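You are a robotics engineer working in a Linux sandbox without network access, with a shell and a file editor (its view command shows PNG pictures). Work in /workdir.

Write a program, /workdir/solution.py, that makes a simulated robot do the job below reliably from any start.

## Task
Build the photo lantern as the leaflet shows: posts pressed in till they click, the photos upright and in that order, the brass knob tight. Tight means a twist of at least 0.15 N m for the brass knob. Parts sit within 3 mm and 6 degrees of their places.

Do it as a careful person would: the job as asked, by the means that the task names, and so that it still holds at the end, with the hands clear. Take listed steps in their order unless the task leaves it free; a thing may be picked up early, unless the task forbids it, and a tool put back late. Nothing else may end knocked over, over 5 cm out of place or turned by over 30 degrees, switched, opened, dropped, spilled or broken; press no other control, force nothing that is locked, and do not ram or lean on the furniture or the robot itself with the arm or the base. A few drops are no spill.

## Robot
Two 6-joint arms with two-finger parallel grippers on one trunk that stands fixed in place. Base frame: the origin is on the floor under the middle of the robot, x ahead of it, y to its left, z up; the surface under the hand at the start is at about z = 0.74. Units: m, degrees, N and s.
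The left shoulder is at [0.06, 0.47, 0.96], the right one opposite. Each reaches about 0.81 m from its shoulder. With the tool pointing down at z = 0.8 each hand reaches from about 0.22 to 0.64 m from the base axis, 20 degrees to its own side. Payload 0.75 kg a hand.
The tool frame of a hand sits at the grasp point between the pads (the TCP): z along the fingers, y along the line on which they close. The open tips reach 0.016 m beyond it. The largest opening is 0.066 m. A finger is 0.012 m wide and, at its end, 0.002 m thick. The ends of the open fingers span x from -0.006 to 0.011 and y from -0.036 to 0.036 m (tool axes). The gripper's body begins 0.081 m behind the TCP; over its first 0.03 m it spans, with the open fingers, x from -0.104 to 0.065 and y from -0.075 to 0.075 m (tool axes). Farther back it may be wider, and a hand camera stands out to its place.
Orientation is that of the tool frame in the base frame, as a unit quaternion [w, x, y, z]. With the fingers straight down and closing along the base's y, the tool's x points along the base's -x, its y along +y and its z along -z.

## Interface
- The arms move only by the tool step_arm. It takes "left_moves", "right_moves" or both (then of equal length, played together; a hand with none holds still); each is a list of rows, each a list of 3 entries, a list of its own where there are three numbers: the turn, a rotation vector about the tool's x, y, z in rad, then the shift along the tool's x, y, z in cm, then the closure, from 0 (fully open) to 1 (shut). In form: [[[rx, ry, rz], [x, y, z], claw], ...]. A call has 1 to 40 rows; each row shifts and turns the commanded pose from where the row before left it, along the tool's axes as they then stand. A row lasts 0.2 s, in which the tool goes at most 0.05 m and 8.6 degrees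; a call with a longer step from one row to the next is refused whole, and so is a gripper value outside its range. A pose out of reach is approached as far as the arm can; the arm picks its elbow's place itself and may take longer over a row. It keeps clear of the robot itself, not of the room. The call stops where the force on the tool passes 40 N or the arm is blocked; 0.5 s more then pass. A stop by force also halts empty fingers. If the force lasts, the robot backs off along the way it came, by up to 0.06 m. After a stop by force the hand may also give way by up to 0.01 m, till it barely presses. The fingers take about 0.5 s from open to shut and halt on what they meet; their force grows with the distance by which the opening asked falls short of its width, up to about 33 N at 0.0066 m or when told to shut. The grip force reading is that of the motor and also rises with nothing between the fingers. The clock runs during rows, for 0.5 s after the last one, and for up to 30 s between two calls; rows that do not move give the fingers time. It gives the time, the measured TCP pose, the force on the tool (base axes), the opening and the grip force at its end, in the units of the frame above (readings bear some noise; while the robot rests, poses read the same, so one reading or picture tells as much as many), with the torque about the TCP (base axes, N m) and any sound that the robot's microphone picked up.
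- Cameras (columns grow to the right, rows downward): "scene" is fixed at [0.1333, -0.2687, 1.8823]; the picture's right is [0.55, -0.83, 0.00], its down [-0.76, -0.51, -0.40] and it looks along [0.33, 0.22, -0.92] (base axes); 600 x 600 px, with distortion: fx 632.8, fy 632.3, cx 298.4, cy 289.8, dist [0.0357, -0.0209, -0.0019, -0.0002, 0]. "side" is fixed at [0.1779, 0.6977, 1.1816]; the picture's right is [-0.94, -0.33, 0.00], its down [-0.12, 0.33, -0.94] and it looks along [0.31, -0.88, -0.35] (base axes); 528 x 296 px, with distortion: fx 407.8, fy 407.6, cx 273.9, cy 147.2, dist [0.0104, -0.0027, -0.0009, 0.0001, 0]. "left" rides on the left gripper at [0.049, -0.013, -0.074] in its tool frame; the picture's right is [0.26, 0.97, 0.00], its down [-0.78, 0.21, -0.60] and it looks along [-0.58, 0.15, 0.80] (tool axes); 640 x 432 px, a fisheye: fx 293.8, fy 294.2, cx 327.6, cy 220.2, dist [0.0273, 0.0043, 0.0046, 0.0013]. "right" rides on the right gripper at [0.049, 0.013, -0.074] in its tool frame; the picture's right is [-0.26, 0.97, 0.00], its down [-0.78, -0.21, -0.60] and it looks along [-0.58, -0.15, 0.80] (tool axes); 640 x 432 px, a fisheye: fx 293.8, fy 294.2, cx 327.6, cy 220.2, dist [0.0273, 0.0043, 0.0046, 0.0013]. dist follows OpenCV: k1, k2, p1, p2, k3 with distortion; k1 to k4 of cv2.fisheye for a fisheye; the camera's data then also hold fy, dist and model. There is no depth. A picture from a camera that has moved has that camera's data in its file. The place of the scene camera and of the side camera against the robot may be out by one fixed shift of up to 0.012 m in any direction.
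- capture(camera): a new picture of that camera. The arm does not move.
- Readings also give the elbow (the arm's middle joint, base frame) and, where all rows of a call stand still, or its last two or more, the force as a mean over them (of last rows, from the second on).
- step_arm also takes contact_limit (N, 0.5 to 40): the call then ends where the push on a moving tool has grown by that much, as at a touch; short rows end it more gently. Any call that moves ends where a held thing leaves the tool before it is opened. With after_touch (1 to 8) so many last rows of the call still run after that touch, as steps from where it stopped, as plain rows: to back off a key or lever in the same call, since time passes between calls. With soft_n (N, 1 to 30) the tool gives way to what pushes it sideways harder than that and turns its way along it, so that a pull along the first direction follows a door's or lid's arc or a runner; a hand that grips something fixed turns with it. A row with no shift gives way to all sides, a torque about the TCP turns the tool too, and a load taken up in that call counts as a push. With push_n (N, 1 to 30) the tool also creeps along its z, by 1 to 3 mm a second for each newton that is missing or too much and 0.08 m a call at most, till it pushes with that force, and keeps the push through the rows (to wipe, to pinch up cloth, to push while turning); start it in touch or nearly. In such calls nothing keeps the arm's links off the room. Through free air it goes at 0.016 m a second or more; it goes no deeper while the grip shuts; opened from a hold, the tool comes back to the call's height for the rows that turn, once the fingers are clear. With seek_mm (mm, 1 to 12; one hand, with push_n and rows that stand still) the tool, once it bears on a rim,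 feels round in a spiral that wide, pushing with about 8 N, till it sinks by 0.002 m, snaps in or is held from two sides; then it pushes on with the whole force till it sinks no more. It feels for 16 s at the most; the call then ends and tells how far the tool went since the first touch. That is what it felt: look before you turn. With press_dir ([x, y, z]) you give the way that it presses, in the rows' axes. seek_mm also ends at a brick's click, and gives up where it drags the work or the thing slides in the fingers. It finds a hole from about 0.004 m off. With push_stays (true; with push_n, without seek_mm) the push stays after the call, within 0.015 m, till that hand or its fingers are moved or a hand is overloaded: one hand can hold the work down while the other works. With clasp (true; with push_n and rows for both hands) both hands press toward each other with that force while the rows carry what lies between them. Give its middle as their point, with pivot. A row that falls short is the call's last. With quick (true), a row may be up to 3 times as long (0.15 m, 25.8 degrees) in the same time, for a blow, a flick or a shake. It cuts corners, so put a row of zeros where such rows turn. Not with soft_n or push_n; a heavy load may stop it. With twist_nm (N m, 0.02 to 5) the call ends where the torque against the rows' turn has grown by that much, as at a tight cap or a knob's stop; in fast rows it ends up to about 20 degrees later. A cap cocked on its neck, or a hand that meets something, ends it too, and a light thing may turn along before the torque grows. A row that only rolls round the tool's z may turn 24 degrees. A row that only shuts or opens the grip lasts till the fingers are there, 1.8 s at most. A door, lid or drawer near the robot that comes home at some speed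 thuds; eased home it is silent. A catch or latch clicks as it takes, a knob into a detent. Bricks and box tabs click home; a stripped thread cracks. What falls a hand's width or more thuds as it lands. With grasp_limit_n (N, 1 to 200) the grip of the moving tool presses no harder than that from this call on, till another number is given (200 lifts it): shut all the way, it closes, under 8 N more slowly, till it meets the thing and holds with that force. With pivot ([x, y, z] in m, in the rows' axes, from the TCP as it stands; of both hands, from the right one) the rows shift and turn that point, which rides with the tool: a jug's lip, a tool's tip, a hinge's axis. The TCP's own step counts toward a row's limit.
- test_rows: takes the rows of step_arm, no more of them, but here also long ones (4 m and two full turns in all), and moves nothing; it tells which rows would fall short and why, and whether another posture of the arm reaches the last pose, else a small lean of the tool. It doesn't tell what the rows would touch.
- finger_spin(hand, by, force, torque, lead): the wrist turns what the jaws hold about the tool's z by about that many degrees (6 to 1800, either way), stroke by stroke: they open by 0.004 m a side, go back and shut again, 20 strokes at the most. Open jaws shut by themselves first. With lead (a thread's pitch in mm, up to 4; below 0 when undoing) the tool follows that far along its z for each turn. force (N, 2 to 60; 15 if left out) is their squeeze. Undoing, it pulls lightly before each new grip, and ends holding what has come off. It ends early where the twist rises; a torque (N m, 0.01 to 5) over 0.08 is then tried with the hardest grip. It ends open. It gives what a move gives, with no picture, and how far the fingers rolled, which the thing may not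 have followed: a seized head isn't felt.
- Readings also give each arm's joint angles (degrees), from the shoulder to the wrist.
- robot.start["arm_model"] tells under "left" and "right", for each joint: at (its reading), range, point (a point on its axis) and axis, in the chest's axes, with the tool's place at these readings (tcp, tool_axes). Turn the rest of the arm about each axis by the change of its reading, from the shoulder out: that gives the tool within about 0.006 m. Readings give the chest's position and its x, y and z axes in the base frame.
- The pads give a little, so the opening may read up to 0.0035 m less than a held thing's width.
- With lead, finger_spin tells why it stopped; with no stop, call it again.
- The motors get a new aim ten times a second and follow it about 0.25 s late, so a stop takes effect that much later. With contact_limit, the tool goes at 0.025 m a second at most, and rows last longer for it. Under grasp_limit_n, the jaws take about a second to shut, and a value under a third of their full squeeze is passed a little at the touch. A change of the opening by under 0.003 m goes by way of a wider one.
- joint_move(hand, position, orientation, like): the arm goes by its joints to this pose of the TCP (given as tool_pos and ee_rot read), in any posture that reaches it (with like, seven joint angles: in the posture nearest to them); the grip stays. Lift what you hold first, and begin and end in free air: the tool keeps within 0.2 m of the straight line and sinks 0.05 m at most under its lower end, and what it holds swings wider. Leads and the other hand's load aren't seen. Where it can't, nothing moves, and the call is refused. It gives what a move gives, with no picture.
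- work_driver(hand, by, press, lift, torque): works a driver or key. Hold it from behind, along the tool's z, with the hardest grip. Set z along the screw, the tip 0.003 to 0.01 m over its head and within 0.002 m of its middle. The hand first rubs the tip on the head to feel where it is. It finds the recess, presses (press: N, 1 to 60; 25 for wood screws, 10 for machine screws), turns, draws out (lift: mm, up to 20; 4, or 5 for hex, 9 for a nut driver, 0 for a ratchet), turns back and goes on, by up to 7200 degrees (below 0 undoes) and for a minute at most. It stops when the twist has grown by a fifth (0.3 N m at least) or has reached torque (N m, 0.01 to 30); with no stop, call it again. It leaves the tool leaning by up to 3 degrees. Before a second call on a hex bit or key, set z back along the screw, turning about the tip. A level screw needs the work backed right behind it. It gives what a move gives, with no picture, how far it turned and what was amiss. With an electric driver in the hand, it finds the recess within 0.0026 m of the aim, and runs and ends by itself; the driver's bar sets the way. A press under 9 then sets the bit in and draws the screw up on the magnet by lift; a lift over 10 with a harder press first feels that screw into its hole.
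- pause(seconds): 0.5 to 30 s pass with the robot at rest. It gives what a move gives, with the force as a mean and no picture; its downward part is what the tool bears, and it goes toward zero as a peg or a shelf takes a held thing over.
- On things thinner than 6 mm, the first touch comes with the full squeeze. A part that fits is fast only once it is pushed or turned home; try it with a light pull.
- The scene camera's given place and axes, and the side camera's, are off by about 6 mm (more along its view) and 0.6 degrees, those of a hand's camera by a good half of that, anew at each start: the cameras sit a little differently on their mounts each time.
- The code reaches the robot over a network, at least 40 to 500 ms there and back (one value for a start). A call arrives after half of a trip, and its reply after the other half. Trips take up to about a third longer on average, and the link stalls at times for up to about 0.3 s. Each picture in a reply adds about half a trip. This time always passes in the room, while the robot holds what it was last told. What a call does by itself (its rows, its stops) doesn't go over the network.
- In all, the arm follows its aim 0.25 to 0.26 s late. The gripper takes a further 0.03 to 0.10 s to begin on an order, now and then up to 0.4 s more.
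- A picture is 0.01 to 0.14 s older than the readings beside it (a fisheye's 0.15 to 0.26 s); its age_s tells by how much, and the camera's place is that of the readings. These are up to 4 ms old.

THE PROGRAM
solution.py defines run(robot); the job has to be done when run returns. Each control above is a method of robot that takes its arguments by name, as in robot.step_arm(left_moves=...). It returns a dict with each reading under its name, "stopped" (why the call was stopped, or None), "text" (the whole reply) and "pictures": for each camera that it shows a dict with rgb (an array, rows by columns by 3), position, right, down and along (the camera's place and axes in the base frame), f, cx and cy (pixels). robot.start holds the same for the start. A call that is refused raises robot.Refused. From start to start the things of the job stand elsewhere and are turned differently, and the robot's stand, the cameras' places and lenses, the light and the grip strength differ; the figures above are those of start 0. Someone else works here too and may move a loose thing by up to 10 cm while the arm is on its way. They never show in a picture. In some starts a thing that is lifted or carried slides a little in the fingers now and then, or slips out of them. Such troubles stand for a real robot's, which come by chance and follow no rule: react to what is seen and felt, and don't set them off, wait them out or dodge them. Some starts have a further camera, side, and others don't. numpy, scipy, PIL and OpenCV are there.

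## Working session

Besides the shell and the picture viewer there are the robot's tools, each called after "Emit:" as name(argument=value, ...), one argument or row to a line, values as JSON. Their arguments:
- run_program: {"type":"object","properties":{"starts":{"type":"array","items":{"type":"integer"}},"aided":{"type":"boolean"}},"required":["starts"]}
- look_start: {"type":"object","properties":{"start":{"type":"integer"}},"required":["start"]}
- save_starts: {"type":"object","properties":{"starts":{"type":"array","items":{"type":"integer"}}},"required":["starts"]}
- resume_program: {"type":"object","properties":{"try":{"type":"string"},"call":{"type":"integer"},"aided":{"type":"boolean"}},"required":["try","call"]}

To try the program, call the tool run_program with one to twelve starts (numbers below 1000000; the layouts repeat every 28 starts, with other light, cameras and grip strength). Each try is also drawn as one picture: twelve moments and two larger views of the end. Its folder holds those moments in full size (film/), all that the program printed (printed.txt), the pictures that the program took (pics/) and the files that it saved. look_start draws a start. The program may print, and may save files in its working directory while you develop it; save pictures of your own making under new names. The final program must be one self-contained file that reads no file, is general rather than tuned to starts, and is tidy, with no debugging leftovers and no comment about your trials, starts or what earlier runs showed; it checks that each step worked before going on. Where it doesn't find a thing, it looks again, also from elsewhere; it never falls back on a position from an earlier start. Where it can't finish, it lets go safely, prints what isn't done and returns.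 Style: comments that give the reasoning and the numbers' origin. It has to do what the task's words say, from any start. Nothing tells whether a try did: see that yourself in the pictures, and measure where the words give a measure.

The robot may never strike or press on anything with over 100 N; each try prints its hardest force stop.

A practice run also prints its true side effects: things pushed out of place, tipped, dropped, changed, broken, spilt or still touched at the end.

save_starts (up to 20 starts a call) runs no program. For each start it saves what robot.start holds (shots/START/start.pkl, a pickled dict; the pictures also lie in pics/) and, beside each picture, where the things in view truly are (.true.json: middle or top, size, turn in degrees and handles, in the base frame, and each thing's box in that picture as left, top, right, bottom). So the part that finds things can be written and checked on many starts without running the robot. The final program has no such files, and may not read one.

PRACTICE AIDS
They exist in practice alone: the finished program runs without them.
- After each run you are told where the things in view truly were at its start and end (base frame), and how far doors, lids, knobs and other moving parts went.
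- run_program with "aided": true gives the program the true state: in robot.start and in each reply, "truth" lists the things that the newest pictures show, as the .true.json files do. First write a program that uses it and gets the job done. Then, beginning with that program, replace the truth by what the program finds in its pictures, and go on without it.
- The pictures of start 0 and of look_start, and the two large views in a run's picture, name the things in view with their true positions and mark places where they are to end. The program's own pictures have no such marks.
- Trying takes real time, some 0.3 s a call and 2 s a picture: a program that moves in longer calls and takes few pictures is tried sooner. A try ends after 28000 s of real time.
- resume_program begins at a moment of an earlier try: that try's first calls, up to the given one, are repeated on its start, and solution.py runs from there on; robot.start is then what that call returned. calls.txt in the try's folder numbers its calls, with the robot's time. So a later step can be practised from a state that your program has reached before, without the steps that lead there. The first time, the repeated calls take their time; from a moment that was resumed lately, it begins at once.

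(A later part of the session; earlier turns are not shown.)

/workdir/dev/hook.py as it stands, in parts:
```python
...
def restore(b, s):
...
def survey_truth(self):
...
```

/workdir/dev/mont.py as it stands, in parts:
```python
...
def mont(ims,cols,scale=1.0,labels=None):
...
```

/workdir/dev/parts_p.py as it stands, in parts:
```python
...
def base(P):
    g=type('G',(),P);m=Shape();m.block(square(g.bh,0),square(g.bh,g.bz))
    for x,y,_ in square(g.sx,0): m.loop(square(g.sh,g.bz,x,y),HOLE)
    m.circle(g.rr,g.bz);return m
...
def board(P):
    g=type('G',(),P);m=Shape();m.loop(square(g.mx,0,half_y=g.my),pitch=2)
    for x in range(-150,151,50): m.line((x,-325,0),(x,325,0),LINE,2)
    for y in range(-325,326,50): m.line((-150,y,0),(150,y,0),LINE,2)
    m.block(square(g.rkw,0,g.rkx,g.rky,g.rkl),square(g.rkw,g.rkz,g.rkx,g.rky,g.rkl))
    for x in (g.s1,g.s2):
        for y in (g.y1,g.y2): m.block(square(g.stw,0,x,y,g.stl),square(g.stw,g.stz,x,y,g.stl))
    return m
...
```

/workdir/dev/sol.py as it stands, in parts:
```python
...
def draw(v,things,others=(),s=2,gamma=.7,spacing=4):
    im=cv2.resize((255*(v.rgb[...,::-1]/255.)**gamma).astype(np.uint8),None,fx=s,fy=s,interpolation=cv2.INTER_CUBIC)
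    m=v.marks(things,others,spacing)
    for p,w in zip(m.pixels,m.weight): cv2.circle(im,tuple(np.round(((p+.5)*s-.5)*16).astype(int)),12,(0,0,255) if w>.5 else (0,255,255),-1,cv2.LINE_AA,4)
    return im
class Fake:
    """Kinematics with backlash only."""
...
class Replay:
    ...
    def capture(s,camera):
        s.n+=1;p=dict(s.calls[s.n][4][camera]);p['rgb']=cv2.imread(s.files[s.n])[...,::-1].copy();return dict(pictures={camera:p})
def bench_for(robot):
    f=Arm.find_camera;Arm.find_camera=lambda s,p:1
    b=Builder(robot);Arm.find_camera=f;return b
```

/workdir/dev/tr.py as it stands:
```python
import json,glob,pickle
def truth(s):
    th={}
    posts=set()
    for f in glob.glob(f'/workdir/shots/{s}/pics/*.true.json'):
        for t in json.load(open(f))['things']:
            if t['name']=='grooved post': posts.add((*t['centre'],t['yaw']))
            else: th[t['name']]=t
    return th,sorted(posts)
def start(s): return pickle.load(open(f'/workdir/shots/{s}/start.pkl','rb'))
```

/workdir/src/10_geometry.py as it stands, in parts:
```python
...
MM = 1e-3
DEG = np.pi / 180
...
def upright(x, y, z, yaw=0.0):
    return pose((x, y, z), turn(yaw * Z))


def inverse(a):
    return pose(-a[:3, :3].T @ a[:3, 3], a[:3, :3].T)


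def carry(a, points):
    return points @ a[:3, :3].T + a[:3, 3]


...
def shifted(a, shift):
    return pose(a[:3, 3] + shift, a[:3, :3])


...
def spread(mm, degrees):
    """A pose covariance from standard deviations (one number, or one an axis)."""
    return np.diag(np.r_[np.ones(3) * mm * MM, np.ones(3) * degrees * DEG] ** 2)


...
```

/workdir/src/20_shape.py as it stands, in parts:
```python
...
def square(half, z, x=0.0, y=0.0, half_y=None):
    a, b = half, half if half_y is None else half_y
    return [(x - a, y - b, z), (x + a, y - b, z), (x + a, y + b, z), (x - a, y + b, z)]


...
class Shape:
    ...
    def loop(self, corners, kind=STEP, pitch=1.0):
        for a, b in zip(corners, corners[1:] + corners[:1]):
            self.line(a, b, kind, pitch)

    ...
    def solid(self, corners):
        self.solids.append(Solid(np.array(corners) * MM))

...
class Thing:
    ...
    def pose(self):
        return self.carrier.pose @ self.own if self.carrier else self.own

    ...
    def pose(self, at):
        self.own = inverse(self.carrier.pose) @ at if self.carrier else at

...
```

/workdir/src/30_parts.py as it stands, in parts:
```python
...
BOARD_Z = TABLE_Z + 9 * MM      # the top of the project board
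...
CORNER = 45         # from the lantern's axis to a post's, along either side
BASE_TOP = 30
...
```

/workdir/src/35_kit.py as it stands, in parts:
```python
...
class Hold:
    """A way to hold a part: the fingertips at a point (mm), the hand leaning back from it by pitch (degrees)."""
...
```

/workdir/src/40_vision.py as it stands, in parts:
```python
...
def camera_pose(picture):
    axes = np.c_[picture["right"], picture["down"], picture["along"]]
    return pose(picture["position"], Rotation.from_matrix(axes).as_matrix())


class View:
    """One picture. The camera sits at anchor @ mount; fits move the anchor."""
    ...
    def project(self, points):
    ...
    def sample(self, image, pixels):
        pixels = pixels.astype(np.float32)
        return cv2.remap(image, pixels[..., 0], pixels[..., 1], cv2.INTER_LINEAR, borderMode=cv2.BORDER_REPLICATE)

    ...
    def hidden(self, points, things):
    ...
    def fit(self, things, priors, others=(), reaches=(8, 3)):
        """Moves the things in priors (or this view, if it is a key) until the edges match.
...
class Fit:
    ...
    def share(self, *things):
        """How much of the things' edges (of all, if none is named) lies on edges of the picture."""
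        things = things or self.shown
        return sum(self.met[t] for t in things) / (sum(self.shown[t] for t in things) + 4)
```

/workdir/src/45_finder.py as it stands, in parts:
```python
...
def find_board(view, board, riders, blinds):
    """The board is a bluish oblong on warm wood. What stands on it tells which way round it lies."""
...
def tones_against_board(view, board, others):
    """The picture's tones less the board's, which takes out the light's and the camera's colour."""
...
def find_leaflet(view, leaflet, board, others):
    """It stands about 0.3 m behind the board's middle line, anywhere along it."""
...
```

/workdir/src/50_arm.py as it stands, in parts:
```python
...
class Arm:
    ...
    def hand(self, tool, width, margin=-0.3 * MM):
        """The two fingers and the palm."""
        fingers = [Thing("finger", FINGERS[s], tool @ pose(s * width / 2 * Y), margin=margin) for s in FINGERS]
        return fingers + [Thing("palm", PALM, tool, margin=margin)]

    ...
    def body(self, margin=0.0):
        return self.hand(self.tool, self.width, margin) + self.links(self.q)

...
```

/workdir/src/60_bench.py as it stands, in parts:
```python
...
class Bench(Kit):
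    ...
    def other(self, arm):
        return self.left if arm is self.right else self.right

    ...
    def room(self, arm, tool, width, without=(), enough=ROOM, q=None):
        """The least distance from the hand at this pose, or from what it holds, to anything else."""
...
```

```bash
cd /workdir/dev && export OMP_NUM_THREADS=1 && cat > show.py <<'EOF'
"""show.py RUN:CALL[:before] ... -> tmp/a.png with the fitted edges drawn."""
from sol import *
import os
if os.path.exists('/workdir/tmp/a.png'): os.remove('/workdir/tmp/a.png')
ims=[];R={};args=[a for a in sys.argv[1:] if ':' in a];opt=[a for a in sys.argv[1:] if ':' not in a]
for a in args:
    run,n,*w=a.split(':');n=int(n)
    r=R[run]=R.get(run) or Replay(run);b=bench_for(r)
    n,side,before,after=min(r.looks,key=lambda l:abs(l[0]-n))
    restore(b,before if w else after);arm=getattr(b,side);r.n=n
    v=View(r.capture(side)['pictures'][side],arm.tool,arm.mount)
    v.riders=arm.hand(np.eye(4),arm.width,.2*MM)[:2]
    th=[b.board]+[p for p in b.parts if p.pose[2,3]>.5]
    im=draw(v,th,b.other(arm).body(),spacing=1e5 if 'raw' in opt else 6)
    ims.append(im[150:750,300:1000] if 'mid' in opt else im)
cols=1 if len(ims)==1 else 2 if len(ims)<5 else 3
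cv2.imwrite('/workdir/tmp/a.png',mont(ims,cols,min(1,1400/cols/ims[0].shape[1]),args))
EOF
python3 show.py 010_start4:487 010_start4:490 mid
```

```text
(no output)
```

View /workdir/tmp/a.png

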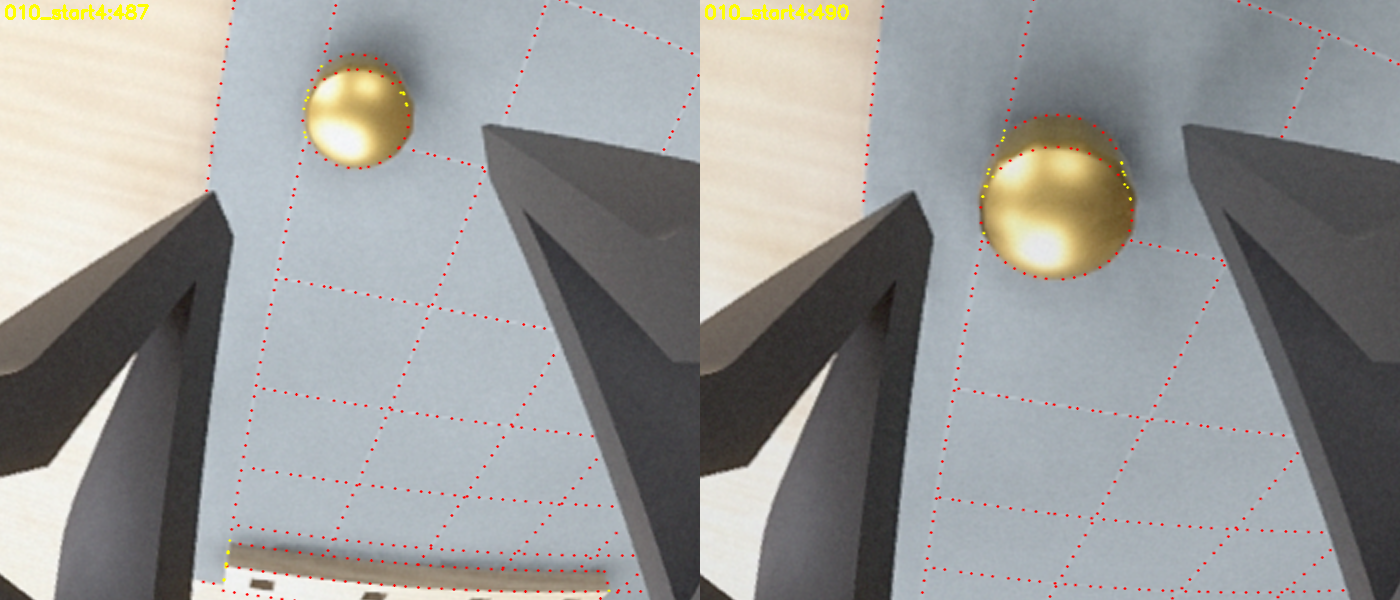

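```bash
cd /workdir/dev && export OMP_NUM_THREADS=1 && cat > lf2.py <<'EOF'
from sol import *
V=[]
for s in range(0,40):
    r=Fake(s);b=bench_for(r);survey_truth(b)
    fixed=b.posts+b.photos
    for p in fixed: at=p.pose;p.carrier=b.board;p.pose=at
    p=r.start['pictures']['scene'];v=View(p,camera_pose(p));blinds=b.left.body(.01)+b.right.body(.01)
    find_board(v,b.board,fixed,blinds);v._maps={}
    col=tones_against_board(v,b.board,fixed+blinds)
    L=np.zeros((4,4));vis=[]
    for i,ph in enumerate(b.photos):
        pts=carry(ph.pose,ph.shape.core);pts=pts[~v.hidden(pts,[q for q in fixed if q is not ph]+blinds)];vis.append(len(pts))
        if len(pts):
            c=v.sample(col,v.project(pts)[None])[0]
            for j,q in enumerate(b.photos): L[i,j]=np.exp(-.5*(((c-q.tone[0])/q.tone[1])**2).mean(-1)).sum()/40
    sc=sorted((L[range(4),list(pm)].sum(),pm) for pm in itertools.permutations(range(4)))[::-1]
    f=v.fit(fixed,{v:(v.anchor,spread(.1,.01))},blinds+[b.board])
    print(s,sc[0][1],'%.2f %.2f'%(sc[0][0],sc[0][0]-sc[1][0]),vis,np.diag(L),np.array([f.share(t) for t in fixed]))
    if s%3==0: V.append((v,b,fixed+blinds))
for x,z in ((93,265),(75,265),(60,265),(45,265)):
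    sh=Shape();front=[(-95,-210,10),(-95,210,10),(x,210,z),(x,-210,z)];sh.loop(front,pitch=3);sh.solid(front+[(96,-210,0),(96,210,0)])
    o=[]
    for v,b,ot in V:
        b.leaflet.shape=sh;o.append((find_leaflet(v,b.leaflet,b.board,ot),(inverse(b.board.pose)@b.leaflet.pose)[0,3]*1000));v._maps={}
    print(x,z,np.array(o).T.round(2))
EOF
time python3 lf2.py; grep -h -A22 leaflet ../shots/*/pics/*.true.json | tr -d ' \n' | grep -o '"name":"lanternleaflet".\{200\}' | head -2
```

```text
0 (0, 1, 2, 3) 2.11 0.40 [40, 38, 1, 40] [0.66 0.65 0.02 0.79] [0.51 0.64 0.64 0.63 0.52 0.53 0.25 0.59]
1 (0, 1, 2, 3) 2.74 0.88 [35, 40, 40, 40] [0.56 0.71 0.69 0.78] [0.51 0.61 0.61 0.66 0.43 0.64 0.56 0.73]
2 (0, 1, 2, 3) 2.31 0.60 [40, 40, 12, 40] [0.62 0.66 0.24 0.79] [0.57 0.62 0.62 0.67 0.59 0.58 0.43 0.68]
3 (0, 1, 2, 3) 2.81 0.84 [40, 40, 38, 40] [0.66 0.69 0.72 0.76] [0.55 0.58 0.58 0.65 0.59 0.51 0.48 0.67]
4 (0, 1, 2, 3) 2.28 0.53 [40, 40, 6, 40] [0.67 0.68 0.12 0.8 ] [0.58 0.59 0.6  0.64 0.56 0.56 0.31 0.68]
5 (0, 1, 2, 3) 2.77 0.87 [40, 40, 40, 40] [0.61 0.63 0.73 0.81] [0.47 0.49 0.55 0.52 0.61 0.62 0.62 0.55]
6 (0, 1, 2, 3) 1.58 0.04 [40, 2, 0, 40] [0.71 0.04 0.   0.82] [0.33 0.39 0.35 0.36 0.49 0.21 0.   0.62]
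7 (0, 1, 2, 3) 3.14 1.20 [40, 40, 40, 40] [0.76 0.75 0.78 0.84] [0.49 0.47 0.53 0.51 0.49 0.47 0.51 0.56]
8 (0, 1, 2, 3) 2.63 0.73 [40, 40, 26, 40] [0.65 0.67 0.5  0.8 ] [0.64 0.62 0.64 0.69 0.54 0.58 0.41 0.73]
9 (0, 1, 2, 3) 2.44 0.67 [40, 40, 14, 40] [0.68 0.7  0.26 0.81] [0.47 0.48 0.55 0.51 0.55 0.5  0.45 0.54]
10 (0, 1, 2, 3) 1.74 0.32 [0, 40, 22, 26] [0.   0.71 0.45 0.58] [0.43 0.47 0.48 0.42 0.   0.5  0.39 0.57]
11 (0, 1, 2, 3) 2.19 0.43 [40, 40, 0, 40] [0.69 0.69 0.   0.81] [0.   0.   0.61 0.64 0.57 0.51 0.   0.59]
12 (0, 1, 2, 3) 2.52 0.73 [40, 40, 19, 40] [0.68 0.68 0.36 0.8 ] [0.49 0.62 0.64 0.67 0.64 0.58 0.46 0.71]
13 (0, 1, 2, 3) 2.84 0.85 [40, 40, 40, 40] [0.64 0.69 0.73 0.77] [0.51 0.52 0.59 0.64 0.63 0.58 0.49 0.56]
14 (0, 1, 2, 3) 2.11 0.42 [40, 38, 4, 40] [0.63 0.62 0.08 0.77] [0.55 0.6  0.58 0.63 0.61 0.56 0.24 0.67]
15 (0, 1, 2, 3) 2.29 0.58 [40, 40, 11, 40] [0.63 0.65 0.21 0.79] [0.51 0.52 0.57 0.62 0.55 0.6  0.35 0.65]
16 (0, 1, 2, 3) 2.97 1.04 [40, 40, 38, 40] [0.78 0.7  0.66 0.83] [0.49 0.54 0.49 0.52 0.53 0.53 0.61 0.55]
17 (0, 1, 2, 3) 2.01 0.37 [40, 35, 4, 40] [0.6  0.56 0.07 0.77] [0.5  0.56 0.6  0.62 0.58 0.55 0.38 0.53]
18 (0, 1, 2, 3) 2.75 0.83 [40, 40, 40, 40] [0.61 0.62 0.73 0.79] [0.67 0.62 0.62 0.61 0.63 0.62 0.55 0.73]
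19 (0, 1, 2, 3) 2.22 0.46 [40, 38, 4, 40] [0.68 0.65 0.09 0.81] [0.57 0.55 0.65 0.65 0.55 0.52 0.26 0.65]
20 (0, 1, 2, 3) 2.71 0.83 [40, 40, 40, 40] [0.61 0.63 0.69 0.79] [0.62 0.65 0.58 0.58 0.65 0.59 0.57 0.66]
21 (0, 1, 2, 3) 1.66 0.08 [40, 11, 0, 40] [0.67 0.17 0.   0.82] [0.   0.57 0.53 0.56 0.51 0.43 0.   0.61]
22 (0, 1, 2, 3) 1.98 0.39 [40, 33, 4, 40] [0.62 0.52 0.07 0.77] [0.64 0.59 0.55 0.5  0.62 0.59 0.36 0.58]
23 (0, 1, 2, 3) 1.30 0.01 [27, 1, 0, 40] [0.45 0.02 0.   0.83] [0.59 0.6  0.53 0.59 0.5  0.35 0.   0.57]
24 (0, 1, 2, 3) 2.98 0.90 [40, 40, 40, 40] [0.69 0.7  0.78 0.81] [0.49 0.46 0.5  0.56 0.45 0.51 0.42 0.62]
25 (0, 1, 2, 3) 1.57 0.12 [40, 8, 0, 40] [0.64 0.15 0.   0.78] [0.6  0.6  0.59 0.67 0.63 0.61 0.15 0.69]
26 (0, 1, 2, 3) 2.53 0.62 [40, 39, 6, 40] [0.8  0.72 0.12 0.88] [0.52 0.54 0.55 0.58 0.4  0.46 0.4  0.65]
27 (0, 1, 2, 3) 2.86 0.90 [40, 40, 37, 40] [0.67 0.68 0.7  0.81] [0.6  0.6  0.63 0.69 0.59 0.54 0.5  0.68]
28 (0, 1, 2, 3) 2.95 0.94 [40, 40, 40, 40] [0.67 0.7  0.76 0.81] [0.44 0.46 0.43 0.46 0.51 0.53 0.48 0.54]
29 (0, 1, 2, 3) 2.93 0.94 [40, 40, 35, 40] [0.7  0.74 0.68 0.82] [0.4  0.42 0.4  0.47 0.47 0.52 0.45 0.5 ]
30 (0, 1, 2, 3) 1.32 0.02 [40, 1, 0, 40] [0.56 0.02 0.   0.75] [0.68 0.67 0.67 0.67 0.73 0.5  0.   0.7 ]
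31 (0, 1, 2, 3) 2.06 0.40 [40, 32, 0, 40] [0.67 0.57 0.   0.81] [0.   0.38 0.52 0.61 0.49 0.47 0.11 0.6 ]
32 (0, 1, 2, 3) 1.75 0.16 [16, 40, 0, 40] [0.27 0.66 0.   0.83] [0.65 0.65 0.6  0.6  0.51 0.6  0.   0.63]
33 (0, 1, 2, 3) 2.77 0.83 [40, 40, 40, 40] [0.61 0.62 0.73 0.81] [0.64 0.55 0.5  0.55 0.66 0.61 0.56 0.69]
34 (0, 1, 2, 3) 2.05 0.36 [40, 38, 0, 40] [0.63 0.62 0.   0.79] [0.6  0.62 0.55 0.56 0.57 0.54 0.17 0.52]
35 (0, 1, 2, 3) 3.14 1.34 [40, 40, 40, 40] [0.74 0.82 0.77 0.8 ] [0.5  0.48 0.46 0.48 0.43 0.54 0.5  0.63]
36 (0, 1, 2, 3) 2.44 0.64 [40, 40, 16, 40] [0.66 0.67 0.31 0.8 ] [0.61 0.64 0.64 0.7  0.62 0.57 0.42 0.7 ]
37 (0, 1, 2, 3) 2.47 0.61 [40, 40, 9, 40] [0.74 0.68 0.2  0.86] [0.5  0.54 0.62 0.6  0.46 0.46 0.31 0.62]
38 (2, 1, 0, 3) 0.65 0.00 [0, 23, 0, 13] [0.   0.38 0.   0.27] [0.55 0.56 0.56 0.48 0.   0.63 0.   0.51]
39 (0, 1, 2, 3) 2.84 0.84 [40, 40, 40, 40] [0.65 0.67 0.74 0.77] [0.54 0.61 0.62 0.66 0.6  0.59 0.5  0.71]
93 265 [[  0.51   0.53   0.52   0.43   0.53   0.51   0.6    0.53   0.54   0.58   0.51   0.58   0.52   0.53]
 [293.48 290.56 286.55 289.   270.06 288.84 289.96 269.67 304.39 310.26 284.02 300.64 299.44 302.11]]
75 265 [[  0.57   0.57   0.61   0.52   0.56   0.52   0.61   0.57   0.6    0.54   0.53   0.69   0.57   0.54]
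 [287.98 275.29 274.47 270.21 286.8  305.14 289.71 289.26 288.53 295.72 302.35 300.45 277.12 316.45]]
60 265 [[  0.81   0.81   0.78   0.73   0.82   0.79   0.79   0.8    0.81   0.82   0.82   0.77   0.82   0.77]
 [302.49 290.51 290.53 289.13 302.75 296.5  290.17 302.58 304.12 310.11 315.02 301.03 292.51 302.31]]
45 265 [[  0.65   0.63   0.67   0.56   0.63   0.62   0.67   0.6    0.65   0.65   0.66   0.63   0.65   0.57]
 [312.86 300.44 302.67 299.55 312.66 306.37 298.82 312.9  314.64 319.35 324.45 301.66 302.49 302.84]]
"name":"lanternleaflet","centre":[0.724,-0.145,0.873],"size":[0.42,0.193,0.265],"yaw":-92.0,"tilt":0,"foot_top_z":[0.74,1.005],"box":[34,243,289,465]}]}--{"time_s":0.0,"things":[{"name":"weightedlanternbase","centre":[0.328
"name":"lanternleaflet","centre":[0.724,-0.145,0.873],"size":[0.42,0.193,0.265],"yaw":-92.0,"tilt":0,"foot_top_z":[0.74,1.005],"box":[320,197,583,398]}]}--{"time_s":0.0,"things":[{"name":"weightedlanternbase","centre":[0.32
real	3m29.276s
user	3m21.796s
sys	0m7.004s
```

```bash
cd /workdir/dev && export OMP_NUM_THREADS=1 && python3 - <<'EOF'
from sol import *
r=Fake(4);b=bench_for(r);survey_truth(b)
for p in b.parts: p.pose=np.eye(4)
b.base.pose=B=upright(.36,-.02,BOARD_Z)
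for p,c in zip(b.posts,square(CORNER,BASE_TOP)): p.pose=B@pose(np.array(c)*MM)
for i,p in enumerate(b.photos): p.pose=B@upright(0,0,0,i*90*DEG)@pose((.045,0,.03))
ph=b.photos[0]
for z in (88,92):
  for aside in (0,12,24,30):
    print(z,aside,[ (p,[int(b.room(b.left,shifted(ph.pose,s*MM*Z)@Hold((0,-aside,z),p,0,90).tool,.012,(ph,),.015)/MM) for s in (0,10,20)]) for p in (10,20,30,40,50,60,70)])
r=Replay('014_start4')
print([c[3]['stopped'] for c in r.calls.values() if c[3].get('stopped')])
r=Replay('010_start9')
print([c[3]['stopped'] for c in r.calls.values() if c[3].get('stopped')])
EOF
```

```text
88 0 [(10, [15, 15, 15]), (20, [13, 15, 15]), (30, [11, 13, 15]), (40, [6, 10, 15]), (50, [0, 8, 14]), (60, [0, 2, 8]), (70, [0, 0, 6])]
88 12 [(10, [10, 13, 15]), (20, [7, 11, 14]), (30, [3, 8, 13]), (40, [-1, 5, 11]), (50, [-1, 2, 8]), (60, [-1, -1, 7]), (70, [-1, -1, 4])]
88 24 [(10, [0, 3, 6]), (20, [-2, 2, 6]), (30, [-2, 0, 6]), (40, [-2, -1, 6]), (50, [-2, -2, 5]), (60, [-2, -2, 3]), (70, [-2, -2, 2])]
88 30 [(10, [-2, 0, 5]), (20, [-3, 0, 3]), (30, [-3, 0, 3]), (40, [-2, -2, 2]), (50, [-2, -2, 2]), (60, [-2, -2, 2]), (70, [-3, -3, 1])]
92 0 [(10, [15, 15, 15]), (20, [15, 15, 15]), (30, [11, 15, 15]), (40, [8, 13, 15]), (50, [3, 9, 15]), (60, [0, 6, 12]), (70, [0, 0, 8])]
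92 12 [(10, [10, 13, 15]), (20, [7, 11, 14]), (30, [5, 9, 14]), (40, [1, 7, 13]), (50, [-1, 5, 12]), (60, [-1, 2, 9]), (70, [-1, -1, 6])]
92 24 [(10, [1, 5, 9]), (20, [0, 4, 8]), (30, [-2, 2, 7]), (40, [-2, 1, 7]), (50, [-2, 0, 7]), (60, [-2, -1, 5]), (70, [-2, -1, 5])]
92 30 [(10, [-2, 0, 8]), (20, [-3, 0, 7]), (30, [-3, 0, 6]), (40, [-2, 0, 5]), (50, [-2, 0, 5]), (60, [-2, -1, 4]), (70, [-3, -3, 4])]
['stopped in row 40 (right hand): the torque grew by the amount asked; the commanded pose is now the measured one']
['stopped in row 1 (right hand): the force on the tool passed its limit at 44 N (the readings are from after the stop); the commanded pose is now the measured one']
```

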